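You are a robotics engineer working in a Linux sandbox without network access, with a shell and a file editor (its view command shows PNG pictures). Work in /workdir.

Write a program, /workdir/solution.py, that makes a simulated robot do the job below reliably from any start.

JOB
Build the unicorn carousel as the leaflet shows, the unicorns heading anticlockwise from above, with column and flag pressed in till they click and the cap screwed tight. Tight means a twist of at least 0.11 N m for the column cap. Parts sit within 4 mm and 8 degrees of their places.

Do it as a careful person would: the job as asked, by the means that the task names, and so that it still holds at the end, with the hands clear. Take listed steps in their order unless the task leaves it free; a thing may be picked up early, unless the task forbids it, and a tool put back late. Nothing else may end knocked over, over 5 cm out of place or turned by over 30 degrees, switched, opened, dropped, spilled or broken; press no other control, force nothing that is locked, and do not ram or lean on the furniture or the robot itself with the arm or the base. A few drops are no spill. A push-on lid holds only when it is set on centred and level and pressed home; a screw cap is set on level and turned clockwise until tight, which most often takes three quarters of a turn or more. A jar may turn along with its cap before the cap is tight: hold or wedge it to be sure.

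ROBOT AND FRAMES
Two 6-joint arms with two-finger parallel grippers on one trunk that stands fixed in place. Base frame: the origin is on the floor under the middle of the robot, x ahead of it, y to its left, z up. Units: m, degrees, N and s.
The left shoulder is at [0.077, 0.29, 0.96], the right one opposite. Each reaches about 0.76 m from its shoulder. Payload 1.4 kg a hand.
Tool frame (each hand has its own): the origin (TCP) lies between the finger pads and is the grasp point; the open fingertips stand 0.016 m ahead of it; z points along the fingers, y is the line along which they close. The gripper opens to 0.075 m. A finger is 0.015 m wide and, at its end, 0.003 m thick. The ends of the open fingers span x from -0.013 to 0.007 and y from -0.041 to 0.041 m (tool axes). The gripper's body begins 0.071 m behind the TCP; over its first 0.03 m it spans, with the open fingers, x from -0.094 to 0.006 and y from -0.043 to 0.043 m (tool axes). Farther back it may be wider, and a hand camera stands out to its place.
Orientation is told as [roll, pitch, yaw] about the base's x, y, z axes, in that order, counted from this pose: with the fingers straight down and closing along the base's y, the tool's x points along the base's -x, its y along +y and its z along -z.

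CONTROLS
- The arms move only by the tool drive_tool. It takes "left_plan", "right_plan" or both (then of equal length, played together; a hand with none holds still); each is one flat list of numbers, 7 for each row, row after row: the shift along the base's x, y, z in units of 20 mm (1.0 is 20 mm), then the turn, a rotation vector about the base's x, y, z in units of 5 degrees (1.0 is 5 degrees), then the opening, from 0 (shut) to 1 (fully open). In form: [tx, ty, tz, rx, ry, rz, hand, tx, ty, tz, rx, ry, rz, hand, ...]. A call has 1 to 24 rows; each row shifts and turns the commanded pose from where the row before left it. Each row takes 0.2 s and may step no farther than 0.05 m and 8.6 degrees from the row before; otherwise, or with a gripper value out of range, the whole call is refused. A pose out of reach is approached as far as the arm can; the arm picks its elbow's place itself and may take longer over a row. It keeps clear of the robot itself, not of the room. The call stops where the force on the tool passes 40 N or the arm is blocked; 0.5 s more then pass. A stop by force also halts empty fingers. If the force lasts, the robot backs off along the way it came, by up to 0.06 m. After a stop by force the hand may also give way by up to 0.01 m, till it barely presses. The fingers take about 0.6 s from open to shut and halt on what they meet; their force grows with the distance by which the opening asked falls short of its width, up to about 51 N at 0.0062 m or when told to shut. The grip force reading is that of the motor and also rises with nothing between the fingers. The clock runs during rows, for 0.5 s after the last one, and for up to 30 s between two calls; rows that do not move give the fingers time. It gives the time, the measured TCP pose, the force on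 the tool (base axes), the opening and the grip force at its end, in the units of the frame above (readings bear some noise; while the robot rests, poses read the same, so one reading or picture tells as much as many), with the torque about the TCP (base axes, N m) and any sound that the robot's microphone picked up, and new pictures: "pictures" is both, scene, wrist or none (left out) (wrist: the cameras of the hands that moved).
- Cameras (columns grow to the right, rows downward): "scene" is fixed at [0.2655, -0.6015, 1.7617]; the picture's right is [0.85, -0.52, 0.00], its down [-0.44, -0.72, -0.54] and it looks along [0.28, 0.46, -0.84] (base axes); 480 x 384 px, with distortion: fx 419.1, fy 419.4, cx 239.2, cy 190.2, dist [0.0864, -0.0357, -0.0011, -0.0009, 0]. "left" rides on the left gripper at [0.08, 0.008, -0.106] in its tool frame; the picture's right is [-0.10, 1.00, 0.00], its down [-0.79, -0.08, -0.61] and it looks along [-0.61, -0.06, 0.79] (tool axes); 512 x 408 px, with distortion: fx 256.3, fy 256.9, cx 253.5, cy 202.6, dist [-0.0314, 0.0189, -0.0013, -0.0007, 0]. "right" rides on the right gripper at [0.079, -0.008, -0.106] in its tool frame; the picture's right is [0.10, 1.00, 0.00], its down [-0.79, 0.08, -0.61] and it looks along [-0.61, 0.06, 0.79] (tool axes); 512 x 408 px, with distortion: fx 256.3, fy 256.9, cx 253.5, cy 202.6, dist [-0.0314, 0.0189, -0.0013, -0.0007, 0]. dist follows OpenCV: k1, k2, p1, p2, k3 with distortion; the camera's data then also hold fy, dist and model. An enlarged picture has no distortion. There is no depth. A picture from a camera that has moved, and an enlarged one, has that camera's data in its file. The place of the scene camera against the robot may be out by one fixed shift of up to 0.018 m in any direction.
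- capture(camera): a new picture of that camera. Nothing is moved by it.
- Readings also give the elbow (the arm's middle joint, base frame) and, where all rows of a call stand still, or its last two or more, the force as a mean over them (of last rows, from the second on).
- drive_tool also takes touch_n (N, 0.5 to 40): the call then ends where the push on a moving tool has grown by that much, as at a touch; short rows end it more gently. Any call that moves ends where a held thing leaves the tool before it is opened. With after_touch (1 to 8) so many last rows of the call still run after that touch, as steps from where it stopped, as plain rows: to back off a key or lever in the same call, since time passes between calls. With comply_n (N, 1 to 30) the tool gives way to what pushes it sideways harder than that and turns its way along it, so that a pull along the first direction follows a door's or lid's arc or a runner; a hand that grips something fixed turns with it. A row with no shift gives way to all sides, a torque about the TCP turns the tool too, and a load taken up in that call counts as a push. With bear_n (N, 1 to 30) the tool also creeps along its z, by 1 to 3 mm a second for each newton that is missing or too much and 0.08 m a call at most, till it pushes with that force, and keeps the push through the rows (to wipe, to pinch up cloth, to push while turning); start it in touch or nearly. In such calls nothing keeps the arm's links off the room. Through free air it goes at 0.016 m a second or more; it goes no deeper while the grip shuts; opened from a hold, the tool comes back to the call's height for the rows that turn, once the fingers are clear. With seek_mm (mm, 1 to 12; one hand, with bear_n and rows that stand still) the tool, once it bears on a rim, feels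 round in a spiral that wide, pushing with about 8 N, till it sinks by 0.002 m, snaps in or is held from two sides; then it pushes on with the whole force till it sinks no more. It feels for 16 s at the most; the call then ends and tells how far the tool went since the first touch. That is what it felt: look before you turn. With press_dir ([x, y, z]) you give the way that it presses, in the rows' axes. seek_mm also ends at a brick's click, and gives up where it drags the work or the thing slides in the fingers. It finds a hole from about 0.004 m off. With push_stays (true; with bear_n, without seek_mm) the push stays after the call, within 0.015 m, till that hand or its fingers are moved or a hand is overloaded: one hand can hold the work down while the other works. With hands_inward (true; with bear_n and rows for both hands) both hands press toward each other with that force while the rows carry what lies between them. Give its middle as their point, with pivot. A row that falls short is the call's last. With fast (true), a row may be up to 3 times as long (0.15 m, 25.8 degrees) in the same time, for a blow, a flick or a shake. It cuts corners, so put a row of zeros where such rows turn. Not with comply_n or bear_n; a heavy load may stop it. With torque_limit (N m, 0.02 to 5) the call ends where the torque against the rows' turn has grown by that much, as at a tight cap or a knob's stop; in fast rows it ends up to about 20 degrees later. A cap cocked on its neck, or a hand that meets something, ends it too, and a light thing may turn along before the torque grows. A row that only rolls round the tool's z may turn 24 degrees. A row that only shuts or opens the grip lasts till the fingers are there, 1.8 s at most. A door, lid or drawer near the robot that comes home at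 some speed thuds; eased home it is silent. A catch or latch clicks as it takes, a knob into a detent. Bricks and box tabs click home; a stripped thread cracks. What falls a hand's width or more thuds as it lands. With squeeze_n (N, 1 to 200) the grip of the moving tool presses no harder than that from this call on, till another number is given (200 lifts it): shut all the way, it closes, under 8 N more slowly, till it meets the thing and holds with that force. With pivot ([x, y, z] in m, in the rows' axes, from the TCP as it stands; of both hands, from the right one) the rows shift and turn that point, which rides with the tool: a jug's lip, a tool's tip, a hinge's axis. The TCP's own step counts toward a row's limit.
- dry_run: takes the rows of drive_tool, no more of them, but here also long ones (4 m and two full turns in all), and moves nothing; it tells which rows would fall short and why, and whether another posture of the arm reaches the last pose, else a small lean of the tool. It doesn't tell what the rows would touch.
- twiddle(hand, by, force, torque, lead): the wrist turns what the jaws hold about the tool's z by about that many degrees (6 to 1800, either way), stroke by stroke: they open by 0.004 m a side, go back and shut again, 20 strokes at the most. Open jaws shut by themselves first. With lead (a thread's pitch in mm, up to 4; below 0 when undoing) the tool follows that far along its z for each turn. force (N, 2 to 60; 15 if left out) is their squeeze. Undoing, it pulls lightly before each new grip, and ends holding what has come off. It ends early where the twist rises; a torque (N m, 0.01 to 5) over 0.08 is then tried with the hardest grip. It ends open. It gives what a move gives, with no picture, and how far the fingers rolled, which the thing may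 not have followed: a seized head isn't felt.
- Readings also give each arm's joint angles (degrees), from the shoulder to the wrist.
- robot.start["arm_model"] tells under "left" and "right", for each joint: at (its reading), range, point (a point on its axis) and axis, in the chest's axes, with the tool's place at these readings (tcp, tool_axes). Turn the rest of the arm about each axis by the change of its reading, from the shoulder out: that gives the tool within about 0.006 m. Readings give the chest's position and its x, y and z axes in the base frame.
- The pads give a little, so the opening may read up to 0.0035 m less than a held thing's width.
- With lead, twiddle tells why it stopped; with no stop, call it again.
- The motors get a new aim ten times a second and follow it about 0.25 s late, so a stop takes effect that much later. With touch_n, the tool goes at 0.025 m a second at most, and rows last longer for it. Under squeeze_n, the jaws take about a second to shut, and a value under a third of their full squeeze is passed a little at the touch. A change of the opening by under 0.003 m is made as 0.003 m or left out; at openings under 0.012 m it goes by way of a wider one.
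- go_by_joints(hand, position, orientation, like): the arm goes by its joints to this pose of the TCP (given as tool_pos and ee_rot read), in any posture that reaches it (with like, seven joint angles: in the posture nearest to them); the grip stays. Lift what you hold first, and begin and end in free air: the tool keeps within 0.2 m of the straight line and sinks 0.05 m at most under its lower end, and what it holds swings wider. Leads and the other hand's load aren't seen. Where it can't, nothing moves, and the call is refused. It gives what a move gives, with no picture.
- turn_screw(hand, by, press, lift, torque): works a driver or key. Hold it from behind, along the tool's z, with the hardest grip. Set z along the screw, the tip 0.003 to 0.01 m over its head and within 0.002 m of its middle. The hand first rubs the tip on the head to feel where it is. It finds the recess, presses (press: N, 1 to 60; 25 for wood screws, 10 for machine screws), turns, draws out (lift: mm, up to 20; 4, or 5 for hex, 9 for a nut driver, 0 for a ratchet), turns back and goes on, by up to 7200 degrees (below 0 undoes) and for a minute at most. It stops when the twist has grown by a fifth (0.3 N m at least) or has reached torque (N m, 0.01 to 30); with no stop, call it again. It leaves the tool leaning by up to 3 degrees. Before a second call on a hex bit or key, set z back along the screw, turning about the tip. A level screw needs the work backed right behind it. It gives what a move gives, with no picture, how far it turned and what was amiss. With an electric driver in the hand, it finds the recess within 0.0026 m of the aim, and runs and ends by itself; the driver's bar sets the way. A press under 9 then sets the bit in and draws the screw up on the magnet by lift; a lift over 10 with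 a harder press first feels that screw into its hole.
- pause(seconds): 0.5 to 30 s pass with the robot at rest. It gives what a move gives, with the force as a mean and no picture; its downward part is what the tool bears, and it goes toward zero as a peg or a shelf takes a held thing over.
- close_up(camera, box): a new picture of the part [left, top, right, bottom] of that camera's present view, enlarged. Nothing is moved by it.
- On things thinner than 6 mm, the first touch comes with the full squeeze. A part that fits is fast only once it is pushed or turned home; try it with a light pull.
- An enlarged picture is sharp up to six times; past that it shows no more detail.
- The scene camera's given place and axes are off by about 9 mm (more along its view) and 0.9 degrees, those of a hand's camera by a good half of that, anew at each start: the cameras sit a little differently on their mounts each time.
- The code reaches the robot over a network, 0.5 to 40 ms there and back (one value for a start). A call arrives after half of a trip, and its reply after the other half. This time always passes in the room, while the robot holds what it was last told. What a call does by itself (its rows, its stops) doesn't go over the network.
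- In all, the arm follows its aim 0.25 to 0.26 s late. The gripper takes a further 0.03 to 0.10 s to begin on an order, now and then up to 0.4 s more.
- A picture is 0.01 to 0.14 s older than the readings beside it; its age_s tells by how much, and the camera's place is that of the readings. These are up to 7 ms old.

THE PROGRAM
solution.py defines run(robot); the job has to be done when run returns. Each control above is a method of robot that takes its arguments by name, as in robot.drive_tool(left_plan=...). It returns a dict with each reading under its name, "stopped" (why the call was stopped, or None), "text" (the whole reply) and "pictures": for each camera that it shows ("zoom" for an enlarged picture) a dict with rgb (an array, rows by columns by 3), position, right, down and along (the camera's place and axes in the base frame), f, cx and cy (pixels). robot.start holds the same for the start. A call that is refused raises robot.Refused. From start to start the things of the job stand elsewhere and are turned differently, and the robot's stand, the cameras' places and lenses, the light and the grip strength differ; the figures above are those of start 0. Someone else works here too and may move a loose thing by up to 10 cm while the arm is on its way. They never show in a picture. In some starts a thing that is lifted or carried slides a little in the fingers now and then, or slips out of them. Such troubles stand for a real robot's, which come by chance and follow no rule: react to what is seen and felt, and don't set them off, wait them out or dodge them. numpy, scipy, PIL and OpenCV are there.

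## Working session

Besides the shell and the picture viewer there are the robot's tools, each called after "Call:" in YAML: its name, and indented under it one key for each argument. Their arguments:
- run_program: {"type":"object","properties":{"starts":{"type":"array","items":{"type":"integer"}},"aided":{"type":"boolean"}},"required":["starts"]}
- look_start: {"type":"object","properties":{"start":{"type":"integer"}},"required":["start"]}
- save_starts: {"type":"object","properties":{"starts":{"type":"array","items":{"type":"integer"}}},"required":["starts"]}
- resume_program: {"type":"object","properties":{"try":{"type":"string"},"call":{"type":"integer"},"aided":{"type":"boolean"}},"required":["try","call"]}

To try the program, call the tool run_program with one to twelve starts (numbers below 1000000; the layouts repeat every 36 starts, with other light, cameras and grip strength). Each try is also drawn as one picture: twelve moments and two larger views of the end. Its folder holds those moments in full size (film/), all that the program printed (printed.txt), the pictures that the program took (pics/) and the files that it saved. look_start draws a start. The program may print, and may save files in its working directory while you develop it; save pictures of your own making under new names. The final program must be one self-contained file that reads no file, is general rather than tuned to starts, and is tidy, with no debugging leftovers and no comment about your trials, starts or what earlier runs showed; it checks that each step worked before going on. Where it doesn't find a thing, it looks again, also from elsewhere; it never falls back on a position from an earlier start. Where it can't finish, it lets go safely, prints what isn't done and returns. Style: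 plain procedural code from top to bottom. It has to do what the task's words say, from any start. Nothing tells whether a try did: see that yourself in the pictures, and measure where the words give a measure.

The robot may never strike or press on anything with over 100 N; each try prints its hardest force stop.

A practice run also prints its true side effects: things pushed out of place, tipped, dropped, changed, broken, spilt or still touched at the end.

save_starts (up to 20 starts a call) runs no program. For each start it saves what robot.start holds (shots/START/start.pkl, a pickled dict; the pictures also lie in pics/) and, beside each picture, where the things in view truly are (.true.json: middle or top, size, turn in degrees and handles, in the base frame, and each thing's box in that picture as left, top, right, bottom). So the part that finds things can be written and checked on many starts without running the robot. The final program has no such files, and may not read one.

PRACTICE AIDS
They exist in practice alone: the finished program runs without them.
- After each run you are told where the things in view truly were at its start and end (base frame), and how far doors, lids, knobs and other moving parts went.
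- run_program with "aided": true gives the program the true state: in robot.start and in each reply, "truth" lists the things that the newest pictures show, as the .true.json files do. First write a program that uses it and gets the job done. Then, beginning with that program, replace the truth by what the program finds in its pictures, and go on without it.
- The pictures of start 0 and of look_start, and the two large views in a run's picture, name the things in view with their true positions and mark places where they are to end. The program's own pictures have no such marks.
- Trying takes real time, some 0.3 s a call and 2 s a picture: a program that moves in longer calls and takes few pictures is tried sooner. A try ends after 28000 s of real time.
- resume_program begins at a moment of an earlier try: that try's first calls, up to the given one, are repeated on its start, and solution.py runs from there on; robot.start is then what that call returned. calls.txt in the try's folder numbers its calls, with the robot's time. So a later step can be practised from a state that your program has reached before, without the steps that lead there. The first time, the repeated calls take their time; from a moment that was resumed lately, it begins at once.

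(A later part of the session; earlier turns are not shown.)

```bash
cd /workdir; cat src/40_shapes.py src/45_parts.py src/50_room.py
```

```text
# --------------------------------------------------------------------------------------- shapes

def lathe(profile, at=(0, 0), hides=True):
    """A turned surface. Rows are r, z and, with a 0, that no edge shows there; up the outside."""
    rows = np.array([(*row, 1)[:3] for row in profile], float)
    points, centres = rows[:, :2] * MM, np.tile(np.array(at) * MM, (len(rows), 1))
    normals = unit(np.diff(points, axis=0)[:, ::-1] * [1, -1])
    outward = unit(np.r_[normals[:1], normals[1:] + normals[:-1], normals[-1:]])
    return {"faces": list(np.c_[centres[1:], points[:-1], points[1:]]) if hides else [],
            "rims": list(np.c_[centres, points, outward][(rows[:, 2] > 0) & (rows[:, 0] > 0)])}


def prism(corners, half, pose=np.eye(4), parts=("lines", "blocks")):
    """A plate with its corners (x, z) anticlockwise; it has edges and, if convex, hides things."""
    flat = np.array(corners, float)
    front, back = [carry(pose, np.insert(flat, 1, y, axis=1) * MM) for y in (-half, half)]
    ahead = np.roll(front, -1, axis=0)
    across = unit(back[0] - front[0])
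    normals = np.r_[unit(np.cross(across, ahead - front)), [-across, across]]
    levels = np.sum(normals * np.r_[front, front[:1], back[:1]], axis=1)
    lines = np.r_[np.c_[front, ahead], np.c_[back, np.roll(back, -1, axis=0)], np.c_[front, back]]
    made = {"lines": list(lines), "blocks": [np.c_[normals, levels]]}
    return {part: made[part] for part in parts}


def rod(radius, low, high, at=(0, 0)):
    """A cylinder to keep clear of: middle, half sizes of its core, and radius."""
    return {"solids": [np.array([*at, (low + high) / 2, 0, 0, (high - low) / 2, radius]) * MM]}


def box(low, high):
    """A box to keep clear of."""
    low, high = np.array(low), np.array(high)
    return {"solids": [np.r_[(low + high) / 2, (high - low) / 2, 0] * MM]}


def plank(low, high):
    """A box that also has an outline."""
    corners = [(low[0], low[2]), (high[0], low[2]), (high[0], high[2]), (low[0], high[2])]
    middle = shift(y=(low[1] + high[1]) / 2 * MM)
    return {**prism(corners, (high[1] - low[1]) / 2, middle), **box(low, high)}


def circle(radius, height, count=12):
    angles = np.arange(count) * 2 * np.pi / count
    return np.c_[radius * np.cos(angles), radius * np.sin(angles), np.full(count, height)]


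def square(half, height):
    points = circle(1, 0, 32)
    return points * half / abs(points).max(1, keepdims=True) + [0, 0, height]


def lattice(*axes):
    return np.array(list(itertools.product(*axes)), float)


def balls(start, end, radius):
    """A row of spheres that stands for something that is moved."""
    count = int(np.ceil(norm(np.subtract(end, start)) / (1.4 * radius))) + 1
    return {"balls": list(np.c_[np.linspace(start, end, count), np.full(count, radius)] * MM)}


def hoop(span, height, radius):
    centres = circle(span, height, int(5 * span / radius) + 1)
    return {"balls": list(np.insert(centres, 3, radius, axis=1) * MM)}


def painted(colour, *points):
    """Points that show this colour from wherever they are seen."""
    return {"paint": [(colour, np.vstack(points) * MM)]}


def corners_of(solid):
    """Points that span a box or a cylinder."""
    if solid[6]:
        return solid[:3] + np.r_[circle(solid[6], -solid[5], 16), circle(solid[6], solid[5], 16)]
    return solid[:3] + solid[3:6] * lattice(*[(-1, 1)] * 3)


def joined(*pieces, **more):
    shape = {key: [row for piece in pieces for row in piece.get(key, [])]
             for key in ("faces", "rims", "lines", "blocks", "solids", "balls", "paint")}
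    shape["balls"] = np.reshape(shape["balls"], (-1, 4))
    if shape["solids"]:
        corners = np.vstack([corners_of(solid) for solid in shape["solids"]])
        middle = (corners.min(0) + corners.max(0)) / 2
        shape.update(corners=corners, middle=middle, radius=norm(corners - middle, axis=1).max(),
                     height=corners[:, 2].max())
    return {**shape, **more}


def new_thing(kind, pose):
    thing = {"kind": kind, "shape": SHAPES[kind], "pose": pose, "lean": np.eye(4),
             "squash": np.eye(4),
             "placed": False, "sure": False}
    WORLD["things"].append(thing)
    return thing


def middle_of(thing):
    return carry(thing["pose"], thing["shape"]["middle"])


def things_of(*kinds):
    return [thing for thing in WORLD["things"] if thing["kind"] in kinds]


def all_but(*things):
    return [thing for thing in WORLD["things"] if not any(thing is one for one in things)]
HOLES = [(56, 0), (0, 56), (-56, 0), (0, -56)]
RACK_HOLES = [(-61, y) for y in (-75, -25, 25, 75)]
UNICORN_PEGS = [(-95, y) for y in (-50, 0, 50, 100)]
BOARD = 8.5
COAT = np.r_[lattice((-16, -5, 6, 17), (-3, 3), (18, 29)), [(-23, 0, 4), (22, 0, 4), (27, 0, 42)]]
HAIR = [(-26, 0, 25), (-28, 0, 18), (9, 0, 44), (12, 0, 50)]
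SLAB = plank((-140, -135, 0), (140, 135, BOARD))


def straw_shape(length, colour):
    return joined(
        lathe([(3.3, 1), (4.4, 0), (5.9, 0), (5.9, length), (4.4, length), (3.3, length - 1),
               (3.3, 1, 0)]),
        rod(6, 0, length), balls((0, 0, 6), (0, 0, length - 6), 6.5),
        painted(colour, *[circle(4, z, 4) for z in np.linspace(2, length - 2, 4)]), rests=(0, 90))


def unicorn_shape(*paints):
    blocks = [[(-21, 13.5), (21, 13.5), (21, 32), (-21, 32)],
              [(-27, 0), (-22.3, 0), (-11, 16.5), (-22.9, 20)],
              [(20.1, 0), (25.4, 0), (20.3, 21), (10.7, 16)],
              [(10.3, 31), (22.4, 31), (22.3, 44), (20.5, 50.5), (12.6, 51.3)],
              [(18.5, 41.4), (30.1, 37.4), (32.6, 40.9), (20.7, 50.6)]]
    return joined(
        prism([(-27, 0), (-22.3, 0), (-13, 13.5), (12.2, 13.5), (20.1, 0), (25.4, 0), (20.3, 21),
               (22.4, 31), (22.3, 40.1), (30.1, 37.4), (32.6, 40.9), (20.7, 50.6), (12.6, 51.3),
               (10.3, 32), (-21, 32), (-21, 21), (-22.9, 20)], 5.85, parts=["lines"]),
        *[prism(corners, 5.85, parts=["blocks"]) for corners in blocks],
        prism([(6.4, 31.8), (9.5, 32), (16.1, 51.1), (13.5, 54.3), (7.1, 45.3)], 2.5),
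        prism([(-30.8, 14.2), (-26.9, 12.6), (-21.1, 23.1), (-21.1, 31.3), (-28, 28.5)], 2.8),
        lathe([(4, 32, 0), (3.2, 32)], hides=False),
        box((-31, -6, 0), (25, 6, 32)), box((6, -6, 32), (33, 6, 60)),
        balls((-25, 0, 23), (16, 0, 23), 8), balls((-22, 0, 6), (-22, 0, 6), 7),
        balls((21, 0, 6), (21, 0, 6), 7), balls((15, 0, 40), (25, 0, 48), 9),
        *paints, rests=(0, 90, -90))


SHAPES = {
    "base": joined(
        lathe([(0, 0), (62, 0), (62, 17.6), (58, 21.7), (3.9, 21.7), (3.9, 44.6), (2.7, 46),
               (0, 46)]),
        rod(62, 0, 22), rod(4, 22, 46), painted("purple", circle(58, 4), circle(55, 20)),
        rests=[0], level=True),
    "disc": joined(
        lathe([(4.2, 1.4), (5.6, 0), (24.7, 0), (24.7, 10), (5.6, 10), (4.2, 8.6), (4.2, 1.4, 0)]),
        rod(25, 0, 10), hoop(20, 5, 5.5), painted("white", circle(22, 10), circle(13, 10, 6)),
        surround=circle(40, 0), rests=[0]),
    "deck": joined(
        lathe([(4.3, 0, 0), (75, 0), (75, 15), (25.5, 15), (25.5, 31), (23.45, 31), (22.25, 29.8),
               (22.25, 15, 0), (4.3, 15), (4.3, 0, 0)]),
        *[lathe([(4, 15, 0), (3.1, 15)], hole, hides=False) for hole in HOLES],
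        rod(75, 0, 15), rod(25.5, 15, 31), hoop(67.5, 7.5, 8), hoop(40, 7.5, 8),
        painted("teal", circle(72, 3), circle(72, 13)), rests=[0]),
    "hole": joined(lathe([(4, 15, 0), (3.1, 15)], hides=False), rod(4, 3, 15)),
    "column": joined(
        lathe([(0, 0), (21, 0, 0), (22.1, 3.9), (22.1, 108.8), (17.7, 121, 0), (13.5, 128, 0),
               (16.7, 129.6), (12.9, 130, 0), (12.9, 159), (0, 159)]),
        rod(22.2, 0, 115), rod(18, 115, 131), rod(13.5, 131, 159),
        balls((0, 0, 22), (0, 0, 105), 23), hoop(17, 5, 5), balls((0, 0, 130), (0, 0, 146), 15),
        painted("pink", *[circle(19, z, 8) for z in (7, 40, 73, 106)]),
        rests=(0, 90), yaws=(0, 180)),
    "pole": joined(
        lathe([(0, 0), (2, 0), (3, 1, 0), (3, 123), (2, 124), (0, 124)]), rod(3, 0, 124),
        balls((0, 0, 3), (0, 0, 121), 3.5), painted("gold", lattice([0], [0], range(22, 124, 9))),
        rests=[90]),
    "short straw": straw_shape(19.4, "orange"),
    "long straw": straw_shape(40, "blue"),
    "purple unicorn": unicorn_shape(painted("purple", COAT)),
    "white unicorn": unicorn_shape(painted("pink", HAIR), painted("white", COAT)),
    "fallen unicorn": unicorn_shape(),
    "canopy": joined(
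        lathe([(80, 0), (80, 17.7), (23.5, 44), (16.3, 45.8), (16.3, 56), (13.8, 56), (13.8, 40, 0)]),
        rod(80, 0, 22), rod(68, 22, 28), rod(55, 28, 34), rod(42, 34, 40), rod(29, 40, 45),
        rod(16.3, 45, 56), hoop(72, 9, 9), hoop(45, 24, 9),
        painted("pink", circle(76, 15, 15), circle(50, 30, 9)), rests=(0, 180)),
    "cap": joined(
        lathe([(13.5, 0), (16.1, 0), (16.1, 12.1, 0), (15.3, 12.9), (5.95, 12.9), (5.95, 22.8),
               (3.9, 22.8), (2.57, 21.5), (2.57, 10, 0)]),
        rod(16.1, 0, 13), rod(6, 13, 23), hoop(10, 6.5, 6.5), balls((0, 0, 17), (0, 0, 17), 7),
        painted("red", circle(14, 2, 8), circle(14, 11, 8), circle(4, 21, 4)),
        rests=(0, 90, 150), yaws=(0, 180)),
    "crown": joined(
        lathe([(17, 1.2), (18.2, 0, 0), (19.55, 0), (19.55, 15, 0), (17, 15), (17, 1.2, 0)]),
        *[prism([(-6.7, 15), (6.7, 15), (0, 24.7)], 1, turn(Z, 45 * DEG * k) @ shift(y=18.3 * MM))
          for k in range(8)],
        rod(19.6, 0, 25), hoop(13, 7, 7), hoop(13, 18, 7),
        painted("gold", circle(18, 3), circle(18, 13)),
        rests=(0, 90, 180), yaws=(0, 11, 22, 34, 180)),
    "flag": joined(
        lathe([(0, 0), (1.4, 0), (2.5, 1, 0), (2.5, 16, 0), (3.9, 16), (6, 18), (6, 28.2),
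               (3.9, 30.1), (2.5, 30.1, 0), (2.5, 58), (0, 58)]),
        prism([(2, 38.1), (33.9, 47.2), (2, 56.1)], 0.7),
        rod(2.5, 0, 58), rod(6, 16, 30), box((2, -1, 38), (18, 1, 56)), box((18, -1, 43), (34, 1, 52)),
        balls((0, 0, 3), (0, 0, 55), 3), balls((0, 0, 23), (0, 0, 23), 7),
        balls((8, 0, 47), (29, 0, 47), 4),
        painted("blue", circle(4, 19, 4), circle(4, 27, 4),
                [(6, 0, 42), (6, 0, 52), (12, 0, 47), (19, 0, 47), (26, 0, 47)]),
        painted("wood", lattice([0], [0], (3, 8, 13, 34, 45, 55))), rests=(95, -95)),
    "board": joined(
        SLAB, painted("wood", square(128, BOARD)), surround=square(152, 0),
        rests=[0], yaws=(0, 90), level=True),
    "pole board": joined(
        SLAB, plank((-74, -90, BOARD), (-48, 90, 26.7)),
        *[rod(3, BOARD, 17, (-111, y)) for _, y in RACK_HOLES], level=True),
    "unicorn board": joined(
        SLAB, plank((-68, -113, BOARD), (-42, -87, 20)),
        *[rod(3, BOARD, 30, peg) for peg in UNICORN_PEGS],
        painted("purple", [(x + along, y, 34) for x, y in UNICORN_PEGS for along in (-15, 0, 15)]),
        level=True),
    "leaflet": joined(
        plank((-210, -1, 0), (210, 1, 305)),
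        painted("white", lattice(range(-200, 201, 50), [0], (8, 100, 190, 298))),
        surround=lattice(range(-200, 201, 50), [-15], [-10]), rests=[-30], level=True,
        area=((0.15, -0.2), (0.5, 0.2))),
    "stand": joined(box((-200, -490, 0), (160, 490, 893)), rod(45, 893, 975, (60, 300)),
                    rod(45, 893, 975, (60, -300))),
    "walls": joined(box((-800, -900, -700), (700, -710, 900)), box((-800, 850, -700), (700, 950, 900)),
                    box((240, -900, 420), (700, 900, 900))),
    "carousel": joined(rod(80, 0, 165), rod(22, 165, 225)),
    "unknown": joined(box((160, -900, 700), (1200, 900, 880)), box((680, -330, 700), (1200, 330, 1020))),
}

# How each part is held: its width, the stretch of its axis that the pads may take, the squeeze
# in N and, unless it is round, the directions from which the hand may come.
HOLDS = {"disc": (49.4, 0, 10, 20), "deck": (51, 16, 31, 40), "column": (44.2, 45, 105, 20),
         "pole": (6, 35, 122, 15), "short straw": (11.8, 0, 19.4, 10), "long straw": (11.8, 0, 40, 10),
         "purple unicorn": (11.7, 14, 32, 10, (0, 180)), "white unicorn": (11.7, 14, 32, 10, (0, 180)),
         "fallen unicorn": (56, 12, 26, 10, (90, 270)), "canopy": (32.6, 46, 56, 1), "cap": (32.2, 0, 12, 6), "crown": (39.1, 0, 15, 4),
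         "flag": (12, 18, 28, 30)}
WEIGHTS = {"deck": 2.0, "column": 0.7, "canopy": 0.6}
REVERSIBLE = ("disc", "pole", "short straw", "long straw")
CLICKING = ("column", "flag")
STRAWS, UNICORNS = ("short straw", "long straw"), ("purple unicorn", "white unicorn")
THIN = ("column", "canopy", "cap", "crown")

# How each part goes on its carrier: the heights in the carrier's frame at which it is seated, is
# let go, meets the carrier and is clear of it; the height of the place on the part that meets it;
# how exactly that has to be aimed; and the forces with which it is pushed home, one after another.
Fit = namedtuple("Fit", "seated released meets clear mouth slack forces")
FITS = {"disc": Fit(21.7, 21.7, 46, 46, 0, 0.6, (1, 2, 3)),
        "deck": Fit(31.1, 31.1, 46, 46, 0, 0.6, (2, 4, 6)),
        "column": Fit(18, 18, 33, 34, 0, 0.7, (19, 21, 24, 27)),
        "pole": Fit(3, 3, 15, 15, 0, 0.65, (0.8, 1.2)),
        "short straw": Fit(12, 80, 124, 124, 0, 0.6, ()),
        "long straw": Fit(12, 80, 124, 124, 0, 0.6, ()),
        "purple unicorn": Fit(17.9, 85.5, 110.5, 124, 13.5, 0.65, ()),
        "white unicorn": Fit(38.5, 85.5, 110.5, 124, 13.5, 0.65, ()),
        "canopy": Fit(91.3, 119, 119, 159, 40, 0.6, ()),
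        "cap": Fit(155.5, 155.5, 159, 159, 0, 0.6, (0, 0.5, 1)),
        "crown": Fit(135.2, 140, 162.9, 173, 0, 0.6, (0.5, 1, 2)),
        "flag": Fit(13, 13, 22.8, 22.8, 0, 0.6, (8, 12, 16, 20, 25))}

ANCHORS = ("base", "deck", "column", "canopy", "cap")
# By how many mm and degrees parts may stand off their seats.
LOOSENESS = {"deck": (0.25, (0.6, 0.6, 3)), "pole": (0.4, (0.5, 0.5, 0.1)),
             "canopy": (0.5, 0.7), "cap": ((0.3, 0.3, 1.5), 0.5),
             "purple unicorn": (0.4, (2, 2, 5)), "white unicorn": (0.4, (2, 2, 5))}
# ------------------------------------------------------------------------------------ clearance

FAR = 0.04
FINGER = joined(*[balls((front, half, z), (back, half, z), radius) for z, front, back, half, radius
                  in [(13.5, 4.5, -4.5, 1.5, 2.5), (8, 4, -10, 2, 3), (1, 3, -17, 2.5, 4),
                      (-8, 2, -26, 3.5, 5), (-19, 1, -37, 5.5, 6.5), (-31, -1, -49, 8, 9),
                      (-45, -3, -64, 10, 11), (-60, -4, -84, 12, 13)]],
                balls((3, 9, -26), (3, 22, -63), 5.5))["balls"]
PALM = joined(balls((-4, -28, -76), (-4, 28, -76), 11),
              *[balls((-2, y, -76), (-86, y, -76), 9) for y in (-36, 36)],
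              *[balls((-14, y, -86), (-76, y, -84), 17) for y in (-28, 0, 28)],
              balls((-44, 0, -110), (-44, 0, -180), 31), balls((-5, 0, -113), (60, 0, -115), 10),
              balls((87, 0, -115), (87, 0, -115), 24))["balls"]
IN_VIEW = 2 * len(FINGER) + 33
LINK_BALLS = [(3, joined(balls((0, 0, 0), (0, 0, 0), 42), balls((-70, 0, 74), (-50, 0, 74), 38))),
              (2, joined(balls((-60, 0, 60), (-60, 0, 220), 38))),
              (1, joined(balls((0, 0, 110), (0, 0, 264), 48)))]
ARM_SOLIDS = [(6, joined(box((-96, -62, -98), (8, 62, -30)), box((-50, -48, -30), (8, 48, 17)),
                         rod(31, -200, -95, (-44, 0)), box((-20, -8, -122), (70, 8, -106)),
                         rod(24, -135, -95, (87, 0)))),
              (3, joined(box((-100, -35, -38), (38, 35, 108)))),
              (2, joined(box((-95, -36, -40), (30, 36, 80)), rod(36, 60, 245, (-60, 0)))),
              (1, joined(rod(45, -40, 300)))]


def hand_balls(opening):
    """Spheres (x, y, z, radius) that fill the hand; the camera's come last."""
    sides = np.repeat([1, -1, 0], [len(FINGER), len(FINGER), len(PALM)])[:, None] * [0, 0.5, 0, 0]
    return np.r_[FINGER, FINGER * [1, -1, 1, 1], PALM] + np.multiply.outer(opening, sides)


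def arm_balls(arm, joints, opening):
    frames = link_frames(arm["root"], joints)
    groups = [(6, hand_balls(opening))] + [(link, shape["balls"]) for link, shape in LINK_BALLS]
    return np.concatenate([moved_balls(frames[..., link, :, :], rows) for link, rows in groups], -2)


def moved_balls(pose, rows):
    centres = carry(pose, rows[..., :3])
    return np.concatenate([centres, np.broadcast_to(rows[..., 3:], centres.shape[:-1] + (1,))], -1)


def arm_things(arm, joints=None):
    """The arm as obstacles for the other one."""
    frames = link_frames(arm["root"], posture(arm) if joints is None else joints)
    return [{"shape": shape, "pose": frames[link], "berth": 0.02} for link, shape in ARM_SOLIDS]


def gaps(spheres, obstacles, floor=TABLE):
    """The least distance, up to FAR, from each set of spheres to the table and the obstacles."""
    flat = spheres.reshape(-1, 4)
    order = np.argsort(flat[:, 2] - flat[:, 3])
    centres, radii = flat[order, :3], flat[order, 3]
    lows = centres[:, 2] - radii
    least = np.minimum(lows - floor, FAR)
    for thing in obstacles:
        pose, shape, berth = thing["pose"], thing["shape"], thing.get("berth", 0)
        middle, span = middle_of(thing), shape["radius"] + berth + FAR
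        count = np.searchsorted(lows, middle[2] + span)
        apart = centres[:count] - middle
        near = np.flatnonzero(np.einsum("ij,ij->i", apart, apart) < (span + radii[:count]) ** 2)
        if not len(near):
            continue
        local = (centres[near] - pose[:3, 3]) @ pose[:3, :3]
        for solid in shape["solids"]:
            x, y, z = (abs(local - solid[:3]) - solid[3:6]).T
            side = (np.hypot(np.maximum(x, 0), np.maximum(y, 0))
                    + np.minimum(np.maximum(x, y), 0) - solid[6])
            distance = (np.hypot(np.maximum(side, 0), np.maximum(z, 0))
                        + np.minimum(np.maximum(side, z), 0))
            least[near] = np.minimum(least[near], distance - radii[near] - berth)
    result = np.empty(len(flat))
    result[order] = least
    return result.reshape(spheres.shape[:-1]).min(-1)


def own_gap(arm, joints):
    """The distance from the hand's body to the same arm's upper arm."""
    frames = link_frames(arm["root"], joints)
    x, y, z = np.moveaxis(carry(inv(frames[:, 1]) @ frames[:, 6], PALM[:, :3]), -1, 0)
    return (np.sqrt(x * x + y * y + (z - np.clip(z, 0, 0.264)) ** 2) - PALM[:, 3]).min(-1) - 0.05


def room(arm, joints, obstacles=None):
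    """The clearance of the arm, and of what it holds, at these postures."""
    if obstacles is None:
        obstacles = all_but(arm["held"]) + arm_things(other(arm))
    spheres = arm_balls(arm, joints, arm["width"])
    if arm["held"]:
        load = moved_balls(tool_pose(arm["root"], joints) @ arm["grip"],
                           arm["held"]["shape"]["balls"])
        spheres = np.concatenate([spheres, load], -2)
    return np.minimum(gaps(spheres, obstacles), own_gap(arm, joints))


def free_way(arm, start, end):
    """Whether the straight way between two postures is clear; near tight ends less room will do."""
    distance = 0.45 * abs(end - start).max()
    part = np.linspace(0, 1, int(distance / 0.012) + 2)
    rooms = room(arm, start + part[:, None] * (end - start))
    needed = np.minimum(rooms[0] + 0.12 * distance * part, rooms[-1] + 0.12 * distance * (1 - part))
    return bool((rooms > np.minimum(needed - 2 * MM, 0.022)).all())


def escape(arm, joints):
    """Small steps that lead from a posture in a tight spot out into the open."""
    path, gap = [joints], room(arm, joints[None])[0]
    for _ in range(20):
        if gap > 0.026:
            break
        tool = tool_pose(arm["root"], path[-1])
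        size = np.clip(gap, 5 * MM, 0.015) * np.repeat([1, 2], 3)
        steps = np.r_[np.c_[RANDOM.normal(0, 1, (60, 3)), np.zeros((60, 3))], RANDOM.normal(0, 1, (60, 6))]
        options = solve_joints(arm["root"], np.array([nudged(tool, step) for step in unit(steps) * size]))
        options = options[leeway(options) > min(leeway(path[-1]), 0)]
        rooms = np.r_[room(arm, options), gap]
        if rooms.argmax() < len(options):
            path, gap = path + [options[rooms.argmax()]], rooms.max()
    return path


def join_up(arm, start, goal):
    """A clear path between two postures in the open, or None: paths grow from both ends."""
    if free_way(arm, start, goal):
        return [start, goal]
    grown = [[start]], [[goal]]
    for number, spread in enumerate(np.repeat([10, 20, 35, 20, 45, 20, 45], 2) * DEG):
        own, far = grown[number % 2], grown[1 - number % 2]
        tips, aims = [np.array([path[-1] for path in paths]) for paths in (own, far)]
        stops = RANDOM.choice(tips, 120)
        rise = shift(*RANDOM.uniform((-0.08, -0.05, 0), (0.03, 0.05, 0.16), (30, 3)).T)
        stops[:30] = solve_joints(arm["root"], rise @ tool_pose(arm["root"], stops[:30]))
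        stops[30:] += (RANDOM.uniform(0, 0.7, (90, 1)) * (RANDOM.choice(aims, 90) - stops[30:])
                       + RANDOM.normal(0, spread, (90, 6)))
        stops = stops[leeway(stops) > 0]
        stops = stops[room(arm, stops) > 0.028]
        for stop in sorted(stops, key=lambda stop: norm(stop - start) + norm(stop - goal))[:24]:
            path = own[norm(tips - stop, axis=1).argmin()]
            if free_way(arm, path[-1], stop):
                own.append(path + [stop])
                for i in norm(aims - stop, axis=1).argsort()[:2]:
                    if free_way(arm, stop, aims[i]):
                        return (own[-1] + far[i][::-1])[::1 - 2 * (number % 2)]
    return None


def find_way(arm, goal):
    """A clear path to a posture, or None."""
    away, back = escape(arm, posture(arm)), escape(arm, goal)
    between = join_up(arm, away[-1], back[-1])
    if between is None:
        return None
    path = away[:-1] + between + back[::-1][1:]
    for i in range(len(path) - 2, 0, -1):
        if free_way(arm, path[i - 1], path[i + 1]):
            del path[i]
    return path[1:]


def travel(arm, goal):
    path = find_way(arm, goal)
    if path is None:
        raise Trouble(f"no clear way for the {arm['side']} arm")
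    follow(arm, path)
```

```bash
cd /workdir; cat src/60_vision.py src/65_views.py
```

```text
# ------------------------------------------------------------------------------ fitting outlines

SLIDE = 110


def snap(arm, centre=None, radius=1.0):
    """An undistorted picture from the hand's camera, enlarged round a point if one is given."""
    camera, lens, size = tool_now(arm) @ arm["mount"], arm["lens"], arm["size"]
    local = 0.4 * UP if centre is None else carry(inv(camera), centre)
    span = 2 * max(radius, 0.07) * lens["f"] * norm(local) / local[2] ** 2
    half = size / 2 * np.clip(span / size[1], 1 / 6, 1)
    middle = np.clip(local[:2] / local[2] * lens["f"] + [lens["cx"], lens["cy"]], half, size - half)
    corners = np.r_[middle - half, middle + half].tolist()
    told = WORLD["robot"].close_up(camera=arm["side"], box=corners)["pictures"]["zoom"]
    own = moved_balls(tool_now(arm), hand_balls(arm["width"])[:IN_VIEW])
    picture = {"rgb": told["rgb"], "f": told["f"], "centre": np.array([told["cx"], told["cy"]]),
               "pose": camera, "arm": arm, "scale": told["f"] / norm(local),
               "smooth": cv2.GaussianBlur(told["rgb"].astype(np.float32), (0, 0), 0.8),
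               "hands": np.r_[own, arm_balls(other(arm), posture(other(arm)), other(arm)["width"])],
               "loads": [one["held"] for one in WORLD["arms"] if one["held"]]}
    snapped(picture, told)  #D
    return picture


def pixels(picture, points):
    local = carry(inv(picture["pose"]), points)
    return local[..., :2] / np.maximum(local[..., 2:], MM) * picture["f"] + picture["centre"]


def rays(picture, spots):
    flat = (np.asarray(spots, float) - picture["centre"]) / picture["f"]
    return unit(np.insert(flat, 2, 1, axis=-1)) @ picture["pose"][:3, :3].T


def on_level(picture, spots, height):
    """Where the rays through these pixels meet a level plane."""
    eye, along = picture["pose"][:3, 3], rays(picture, spots)
    return eye + along * (height - eye[2]) / np.minimum(along[..., 2:], -0.01)


def hidden_by_shape(shape, points, eye):
    """Which points, in the shape's frame, it hides from the eye."""
    way, hidden = eye - points, np.zeros(len(points), bool)
    with np.errstate(all="ignore"):
        for cx, cy, r0, z0, r1, z1 in shape["faces"]:
            x, y = points[:, 0] - cx, points[:, 1] - cy
            if abs(z1 - z0) < 1e-6:
                t = (z0 - points[:, 2]) / way[:, 2]
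                r = np.hypot(x + t * way[:, 0], y + t * way[:, 1])
                hidden |= (t > 0) & (t < 1) & ((r - r0) * (r - r1) < 0)
                continue
            slope = (r1 - r0) / (z1 - z0)
            r, growth = r0 + slope * (points[:, 2] - z0), slope * way[:, 2]
            a = way[:, 0] ** 2 + way[:, 1] ** 2 - growth ** 2
            b = x * way[:, 0] + y * way[:, 1] - r * growth
            root = np.sqrt(b * b - a * (x * x + y * y - r * r))
            for t in ((-b - root) / a, (-b + root) / a):
                z = points[:, 2] + t * way[:, 2]
                hidden |= (t > 0) & (t < 1) & ((z - z0) * (z - z1) < 0)
        for planes in shape["blocks"]:
            rate = way @ planes[:, :3].T + 1e-12
            t = (planes[:, 3] - 0.2 * MM - points @ planes[:, :3].T) / rate
            hidden |= np.where(rate < 0, t, 0).max(1) < np.where(rate > 0, t, 1).min(1)
    return hidden


def hidden_by_balls(spheres, points, eye):
    way, centres = points - eye, spheres[:, :3] - eye
    length, dots = np.sum(way ** 2, axis=-1)[..., None], way @ centres.T
    t = np.clip(dots / length, 0, 1)
    return (np.sum(centres ** 2, axis=1) - 2 * t * dots + t * t * length
            < spheres[:, 3] ** 2).any(-1)


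def hidden_by_solids(things, points, eyes):
    """A rough test for many eyes at once; gives a row for each eye."""
    hidden = np.zeros((len(eyes), len(points)), bool)
    for thing in things:
        back = inv(thing["pose"])
        origins = carry(back, eyes)[:, None]
        way = carry(back, points) - origins + 1e-9
        for solid in thing["shape"]["solids"]:
            start, half = origins - solid[:3], solid[3:6] + solid[6] * np.array([1, 1, 0])
            low, high = (-half - start) / way, (half - start) / way
            enter = np.minimum(low, high).max(-1).clip(0)
            leave = np.maximum(low, high).min(-1).clip(None, 0.98)
            hit = enter < leave
            if solid[6]:
                t = -np.sum(start[..., :2] * way[..., :2], -1) / np.sum(way[..., :2] ** 2, -1)
                nearest = start + np.clip(t, enter, leave)[..., None] * way
                hit &= norm(nearest[..., :2], axis=-1) < solid[6]
            hidden |= hit
    return hidden


def hidden_by_things(things, points, eye):
    hidden = np.zeros(len(points), bool)
    for thing in things:
        bound = np.r_[middle_of(thing), thing["shape"]["radius"]][None]
        near = hidden_by_balls(bound, points, eye) & ~hidden
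        if near.any():
            back = inv(thing["pose"] @ thing.get("squash", np.eye(4)))
            hidden[near] = hidden_by_shape(thing["shape"], carry(back, points[near]),
                                           carry(back, eye))
    return hidden


def outline(shape, eye, gap):
    """Points and tangents of the edges that the shape shows to the eye, in its own frame."""
    rows = []
    for cx, cy, r, z, out, up in shape["rims"]:
        count = int(np.clip(2 * np.pi * r / gap, 12, 120))
        c, s = [f(np.arange(count) * 2 * np.pi / count) for f in (np.cos, np.sin)]
        rows.append(np.c_[cx + r * c, cy + r * s, z + 0 * c, -s, c, 0 * c,
                          out * c, out * s, up + 0 * c])
    lines = [np.r_[ends, 0, 0, 0] for ends in shape["lines"]]
    for cx, cy, r0, z0, r1, z1 in shape["faces"]:
        if z1 - z0 > 2 * MM:
            slope = (r1 - r0) / (z1 - z0)
            cosine = (r0 + slope * (eye[2] - z0)) / (np.hypot(eye[0] - cx, eye[1] - cy) + 1e-9)
            for sign in (1, -1) if abs(cosine) < 0.95 else ():
                angle = bearing(eye - [cx, cy, 0]) + sign * np.arccos(cosine)
                c, s = np.cos(angle), np.sin(angle)
                lines.append(np.array([cx + r0 * c, cy + r0 * s, z0,
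                                       cx + r1 * c, cy + r1 * s, z1, c, s, -slope]))
    for row in lines:
        way = row[3:6] - row[:3]
        count = int(np.clip(norm(way) / gap, 1, 60))
        points = row[:3] + way * (np.arange(count)[:, None] + 0.5) / count
        rows.append(np.c_[points, np.tile(np.r_[unit(way), row[6:]], (count, 1))])
    rows = np.concatenate(rows)
    rows = rows[~hidden_by_shape(shape, rows[:, :3] + 0.25 * MM * rows[:, 6:], eye)]
    return rows[:, :3], rows[:, 3:6]


def projected(picture, thing):
    """The points of a thing's outline: in its frame, in the picture, and their normals there."""
    squash, eye = thing.get("squash", np.eye(4)), picture["pose"][:3, 3]
    pose = thing["pose"] @ squash
    gap = 5 * norm(middle_of(thing) - eye) / picture["f"]
    local, tangents = outline(thing["shape"], carry(inv(pose), eye), gap)
    spots = pixels(picture, carry(pose, local))
    along = unit(pixels(picture, carry(pose, local + 1e-4 * tangents)) - spots)
    return carry(squash, local), spots, along @ [[0, 1], [-1, 0]]


def drawn(picture, thing):
    """Like projected(), but only what nothing else hides.

    A standing pole is also left out close to a held part, whose edges would be taken for its tip.
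    """
    local, spots, normals = projected(picture, thing)
    points, eye = carry(thing["pose"], local), picture["pose"][:3, 3]
    keep = (spots > 4).all(1) & (spots < np.array(picture["rgb"].shape[1::-1]) - 5).all(1)
    keep &= ~hidden_by_balls(picture["hands"], points, eye)
    for load in picture["loads"] if thing["kind"] == "pole" and thing["placed"] else ():
        veil = moved_balls(load["pose"], load["shape"]["balls"] + [0, 0, 0, 3.5 * MM])
        keep &= ~hidden_by_balls(veil, points, eye)
    others = [one for one in all_but(thing, thing.get("original")) if one.get("sure")]
    keep[keep] = ~hidden_by_things(others, points[keep] + 0.3 * MM * unit(eye - points[keep]), eye)
    return local[keep], spots[keep], normals[keep]


def sample(image, spots):
    return cv2.remap(image, *spots.astype(np.float32).transpose(2, 0, 1), cv2.INTER_LINEAR,
                     borderMode=cv2.BORDER_REPLICATE)


def edge_maps(picture):
    """How much there is of an edge at each pixel, for twelve directions; with a margin of SLIDE."""
    if "edges" not in picture:
        gx, gy = [cv2.Sobel(picture["smooth"], -1, *way, scale=0.125) for way in ((1, 0), (0, 1))]
        xx, xy, yy = (gx * gx).sum(2), (gx * gy).sum(2), (gy * gy).sum(2)
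        maps = []
        for angle in np.arange(12) * np.pi / 12:
            c, s = float(np.cos(angle)), float(np.sin(angle))
            share = (xx * c * c + 2 * xy * c * s + yy * s * s) / (xx + yy + 25)
            maps.append(np.pad(cv2.GaussianBlur(share ** 3, (0, 0), 1.3), SLIDE))
        picture["edges"] = np.array(maps)
    return picture["edges"]


def directions(normals):
    return np.round(bearing(normals) * 12 / np.pi).astype(int) % 12


def best_slide(picture, things, doubt):
    """The shift in pixels that lays the outlines of things, which may be off by doubt, best."""
    scale = picture["f"] / norm(middle_of(things[-1]) - picture["pose"][:3, 3])
    reach = int(np.clip(doubt * scale, 2, SLIDE))
    size, away = 2 * reach + 1, np.linspace(-1, 1, 2 * reach + 1) ** 2
    scores, maps = np.full((size, size), 1e-6, np.float32), edge_maps(picture)
    for thing in things:
        _, spots, normals = drawn(picture, thing)
        for (x, y), way in zip(np.round(spots).astype(int) + SLIDE - reach, directions(normals)):
            scores += maps[way, y:y + size, x:x + size]
    scores *= 1 - 0.12 * (away + away[:, None])
    return np.array(np.unravel_index(scores.argmax(), scores.shape))[::-1] - reach


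def find_edges(picture, thing, reach, slide=0):
    """For each point of the outline, the three strongest edges across it."""
    local, spots, normals = drawn(picture, thing)
    if len(local) < 5:
        return None
    steps = np.arange(-reach - 1, reach + 1.01, 0.5)
    across = (spots + slide)[:, None] + steps[:, None] * normals[:, None]
    along = normals[:, None, ::-1] * [1, -1]
    profile = sum(sample(picture["smooth"], across + k * along) for k in (-1, 0, 1)) / 3
    slope = cv2.GaussianBlur(norm(profile[:, 2:] - profile[:, :-2], axis=2), (5, 1), 1)
    before, here, after = slope[:, :-2], slope[:, 1:-1], slope[:, 2:]
    peaks = np.where((here > before) & (here >= after), here, 0)
    top = np.arange(len(local))[:, None], np.argsort(-peaks, axis=1)[:, :3]
    offsets = steps[2:-2] + 0.25 * (before - after) / np.minimum(before - 2 * here + after, -1e-6)
    power = peaks[top]
    found = power > np.maximum(2.5, 0.2 * power[:, :1])
    levels = np.where(found, offsets[top], 1e3) + np.sum(normals * (spots + slide), 1)[:, None]
    return {"picture": picture, "thing": thing, "local": local, "normals": normals,
            "levels": levels, "power": power * found, "slide": slide}


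def misfit(cue, slide=0):
    """How far each point of the outline lies from its nearest edge, and how strong that is."""
    spots = pixels(cue["picture"], carry(cue["thing"]["pose"], cue["local"])) + slide
    errors = np.sum(cue["normals"] * spots, 1)[:, None] - cue["levels"]
    nearest = np.arange(len(errors)), abs(errors).argmin(1)
    return errors[nearest], cue["power"][nearest]


def near(subject, shifts, turns, pose=None, reference=None):
    """A belief that a thing or camera has a pose, maybe relative to another, within mm and deg."""
    spread = np.r_[np.broadcast_to(shifts, 3) * MM, np.broadcast_to(turns, 3) * DEG]
    return subject, reference, subject["pose"].copy() if pose is None else pose, spread


def improve(cues, beliefs, scale):
    """One Gauss-Newton step on the poses that the beliefs are about; gives the information."""
    free = list({id(belief[0]): belief[0] for belief in beliefs}.values())
    slots = {id(one): slice(6 * i, 6 * i + 6) for i, one in enumerate(free)}
    rows, errors = [], []

    def add(error, blocks):
        row = np.zeros((len(error), 6 * len(free)))
        for one, block in blocks:
            if id(one) in slots:
                row[:, slots[id(one)]] = block
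        rows.append(row)
        errors.append(error)

    for cue in cues:
        picture, thing, normals = cue["picture"], cue["thing"], cue["normals"]
        error, power = misfit(cue, cue["slide"])
        weight = (np.sqrt(np.minimum(power / 12, 1) * min(1, 80 / len(error)))
                  / (1 + (error / scale) ** 2))
        error = error - np.sum(normals * cue["slide"], 1)
        cue["slide"] = 0
        points = carry(thing["pose"], cue["local"])
        local = carry(inv(picture["pose"]), points)
        pull = np.c_[normals, -np.sum(normals * local[:, :2], 1) / local[:, 2]]
        pull = pull * (weight * picture["f"] / local[:, 2])[:, None] @ picture["pose"][:3, :3].T
        add(weight * error, [(one, sign * np.c_[pull, np.cross(points - one["pose"][:3, 3], pull)])
                             for one, sign in ((thing, 1), (picture, -1))])
    for subject, reference, pose, spread in beliefs:
        expected = pose if reference is None else reference["pose"] @ pose
        own = np.kron(np.eye(2), expected[:3, :3].T) / spread[:, None]
        blocks = [(subject, own)]
        if reference is not None:
            lever = np.eye(6)
            lever[:3, 3:] = np.cross(np.eye(3), expected[:3, 3] - reference["pose"][:3, 3]).T
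            blocks.append((reference, -own @ lever))
        add(own @ difference(subject["pose"], expected), blocks)
    matrix = np.concatenate(rows)
    information = matrix.T @ matrix
    step = -np.linalg.solve(information, matrix.T @ np.concatenate(errors))
    for one in free:
        one["pose"] = nudged(one["pose"], step[slots[id(one)]])
    return information


def fit(pictures, searches, beliefs):
    """Lay outlines on the pictures' edges. searches: groups of things and how far off each may be.

    Each thing's "match" then tells, for each picture, the share of its outline that fits.
    """
    things, cues = [thing for group, _ in searches for thing in group], []
    for picture, (group, doubt) in itertools.product(pictures, searches):
        slide = best_slide(picture, group, doubt) if doubt else 0
        cues += [find_edges(picture, thing, 8, slide) for thing in group]
    for reach, scales in ((0, (5, 5, 4)), (8, (4, 3, 2)), (5, (2, 1.5, 1)), (3, (0.8, 0.8))):
        if reach:
            cues = [find_edges(picture, thing, reach) for picture in pictures for thing in things]
        for scale in scales:
            information = improve([cue for cue in cues if cue], beliefs, scale)
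    for i, thing in enumerate(things):
        own = cues[i::len(things)]
        thing["match"] = np.array([np.mean(abs(misfit(cue)[0]) < 1.2) if cue else 0 for cue in own])
        thing["points"] = np.array([len(cue["local"]) if cue else 0 for cue in own])
    fitted(pictures, things, cues)  #D
    return information


def share_of(things, which=slice(None)):
    """The share of these things' outlines that lay on edges in some pictures of the last fit."""
    return (sum(np.sum((thing["match"] * thing["points"])[which]) for thing in things)
            / (sum(np.sum(thing["points"][which]) for thing in things) + 10))
# ---------------------------------------------------------------------------------------- views

def viewpoints(arm, aims, radius, distances, elevations, obstacles=None, count=5000):
    """Random clear postures from which the hand's camera sees a ball round one of the aims."""
    lens = arm["lens"]
    spots = RANDOM.uniform(0, arm["size"], (1000, 2))
    sights = unit(np.insert((spots - [lens["cx"], lens["cy"]]) / lens["f"], 2, 1, axis=1))
    ranges = RANDOM.uniform(*distances, 1000)
    hand = moved_balls(inv(arm["mount"]), hand_balls(arm["width"])[:IN_VIEW])
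    spare = np.arccos(sights @ unit(hand[:, :3]).T) - hand[:, 3] / norm(hand[:, :3], axis=1)
    rim = np.minimum(spots, arm["size"] - spots).min(1) / lens["f"] * sights[:, 2] ** 2
    spare = np.minimum(spare.min(1), rim) * ranges * (sights[:, 2] > 0.8)
    chosen = RANDOM.choice(np.flatnonzero(spare > min(radius, np.quantile(spare, 0.98))), count)
    centres = RANDOM.choice(np.reshape(aims, (-1, 3)), count)
    heading = bearing(centres - arm["root"][:3, 3]) + RANDOM.uniform(-110, 110, count) * DEG
    cameras = (hand_pose(heading, RANDOM.uniform(-35, 100, count) * DEG)
               @ turn(Z, RANDOM.uniform(-60, 60, count) * DEG) @ arm["mount"])
    along = np.einsum("nij,nj->ni", cameras[:, :3, :3], sights[chosen])
    cameras[:, :3, 3] = centres - along * ranges[chosen, None]
    joints = solve_joints(arm["root"], cameras @ inv(arm["mount"]))
    elevation = np.arcsin(-along[:, 2]) / DEG
    good = (leeway(joints) > 3 * DEG) & (elevation > elevations[0]) & (elevation < elevations[1])
    joints = joints[good][:250]
    return joints[room(arm, joints, obstacles) > 0.025]


def sightlines(arm, postures, points, things):
    """For each posture and point: whether the camera sees it, and the way from it to the camera."""
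    cameras, lens = tool_pose(arm["root"], postures) @ arm["mount"], arm["lens"]
    local, eyes = carry(inv(cameras), points), cameras[:, :3, 3]
    spots = local[..., :2] / np.maximum(local[..., 2:], MM) * lens["f"] + [lens["cx"], lens["cy"]]
    seen = ((spots > 8) & (spots < arm["size"] - 8)).all(-1)
    own = moved_balls(inv(arm["mount"]), hand_balls(arm["width"])[:IN_VIEW])
    beside = arm_balls(other(arm), posture(other(arm)), other(arm)["width"])
    for row, eye, ahead in zip(seen, eyes, local):
        row[row] = ~(hidden_by_balls(own, ahead[row], np.zeros(3))
                     | hidden_by_balls(beside, points[row], eye))
    solid = [thing for thing in things if thing["kind"] != "unknown"]
    return seen & ~hidden_by_solids(solid, points, eyes), eyes[:, None] - points


def tour(arm, postures, points, things, count, near_enough):
    """Visit postures that between them show the points well and from different sides."""
    seen, ways = sightlines(arm, postures, points, things)
    wanted = seen / np.maximum(norm(ways, axis=-1), near_enough) ** 3 * (0.3 + unit(ways)[..., 2])
    for _ in range(count):
        gain = wanted.sum(1) / (wanted.sum(1).max(initial=0) + 1e-9)
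        i = go_to_one(arm, postures, 0.05 * effort(arm, postures) - gain)
        yield
        apart = norm(unit(ways) - unit(ways[i]), axis=-1)
        wanted = wanted * np.where(seen[i], 0.55 * np.minimum(apart, 0.9), 1)


def go_to_one(arm, postures, costs):
    """Travel to the cheapest of some postures that there is a way to."""
    for i in np.argsort(costs)[:4]:
        path = find_way(arm, postures[i])
        if path:
            follow(arm, path)
            return i
    raise Trouble(f"no posture for the {arm['side']} arm to go to")


def effort(arm, postures):
    return norm((postures - posture(arm)) * [1, 1, 1, 0.5, 0.5, 0.3], axis=-1)


def park(arm):
    """Draw the arm back to its own side; with a part in its hand, it stays above the table."""
    rest = np.array([15 * arm["sign"], -15, 90, 75, 0, 0]) * DEG
    if arm["held"]:
        place = shift(max(WORLD["middle"][0] - 0.06, 0.36), 0.36 * arm["sign"], TABLE + 0.24)
        rest = solve_joints(arm["root"], place @ hand_pose(0.0, 35 * DEG))
    if effort(arm, rest) > 5 * DEG:
        travel(arm, rest)


# ---------------------------------------------------------------------------------- calibration

CALIBRATION_SPREAD = np.r_[[6 * MM] * 3, [DEG] * 3, [3 * MM] * 3, [0.5 * DEG] * 3,
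                           0, [1.5 * DEG] * 5, [0.3] * 12]


def set_calibration(arm, values):
    values = values * CALIBRATION_SPREAD
    arm.update(root=arm["stand"] @ twist(values[:6]), mount=arm["given mount"] @ twist(values[6:12]),
               offset=values[12:18], sag=SAG * (1 + values[18:24]), play=PLAY * (1 + values[24:]))


def solve_calibration(base, views):
    """Fit both arms' errors and the base's place to the views; gives each view's misfit."""
    count = len(CALIBRATION_SPREAD)

    def misfits(values):
        base["pose"] = shift(*values[-2:] * 0.01, TABLE)
        errors = []
        for arm, own, part in zip(WORLD["arms"], views, values[:-2].reshape(2, count)):
            set_calibration(arm, part)
            if own:
                read, torques, slack, seen, weights, _ = map(np.array, zip(*own))
                joints = read + arm["offset"] + arm["sag"] * torques - arm["play"] * slack
                error = difference(tool_pose(arm["root"], joints) @ arm["mount"] @ seen, base["pose"])
                errors.append(np.einsum("nij,nj->ni", weights, error))
        return np.concatenate(errors)

    first = np.r_[np.zeros(2 * count), base["pose"][:2, 3] / 0.01]
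    result = least_squares(lambda values: np.r_[misfits(values).ravel(), values[:-2]], first,
                           method="lm", xtol=1e-4, ftol=1e-4)
    WORLD["calibration"] = result.x  #D
    return norm(misfits(result.x), axis=1)


def view_base(arm, base, doubt):
    """One sighting of the base for the calibration, or None."""
    picture = snap(arm, middle_of(base), 0.07 + doubt)
    trial = {**base, "original": base}
    for attempt in range(20):
        jitter = RANDOM.normal(0, min(attempt, 1), 6) * np.repeat([0.4 * doubt, 2.5 * DEG], 3)
        trial["pose"] = nudged(base["pose"], jitter * [1, 1, 1, 1, 1, 0])
        information = fit([picture], [([trial], doubt + 0.01)], [near(trial, 40, 10, base["pose"])])
        if trial["match"][0] > 0.7 and trial["points"][0] > 120:
            spread = inv(information) / 4 + np.diag(np.r_[[0.25 * MM] * 3, [0.06 * DEG] * 2, 1] ** 2)
            return (arm["read"], weight_torques(arm["read"]), arm["slack"],
                    inv(picture["pose"]) @ trial["pose"], np.linalg.cholesky(inv(spread)).T,
                    table_grey(picture, trial))
    return None


def table_grey(picture, base):
    """The colour of the bare table round the base."""
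    points, eye = carry(base["pose"], circle(80, 0, 60) * MM), picture["pose"][:3, 3]
    points = points[~hidden_by_things([base], points, eye)]
    return np.median(sample(picture["smooth"], pixels(picture, points)[None])[0], axis=0)


def calibrate(base):
    """Look at the base from many postures and learn how the arms and cameras truly stand."""
    views = [[], []]
    for arm, own in zip(WORLD["arms"], views):
        park(other(arm))
        been, missed = [posture(arm)], 0
        while len(own) < 9:
            postures = viewpoints(arm, middle_of(base), 0.07 if own else 0.085, (0.22, 0.45),
                                  (35 if own else 55, 85))
            apart = norm((postures[:, None] - np.array(been)) * [2, 1, 1, 1, 1, 0.6], axis=2).min(1)
            go_to_one(arm, postures, -apart if own else effort(arm, postures))
            been.append(posture(arm))
            view = view_base(arm, base, 0.04 if len(own) < 2 else 0.015)
            missed += view is None
            if missed > 2 + len(own):
                return False
            if view:
                own.append(view)
                misfits = solve_calibration(base, views)
        arm["grey"] = np.median([view[-1] for view in own], axis=0)
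        say("cal", arm["side"], missed, misfits.round(1), arm["grey"])  #D
    return misfits.max() < 10
```

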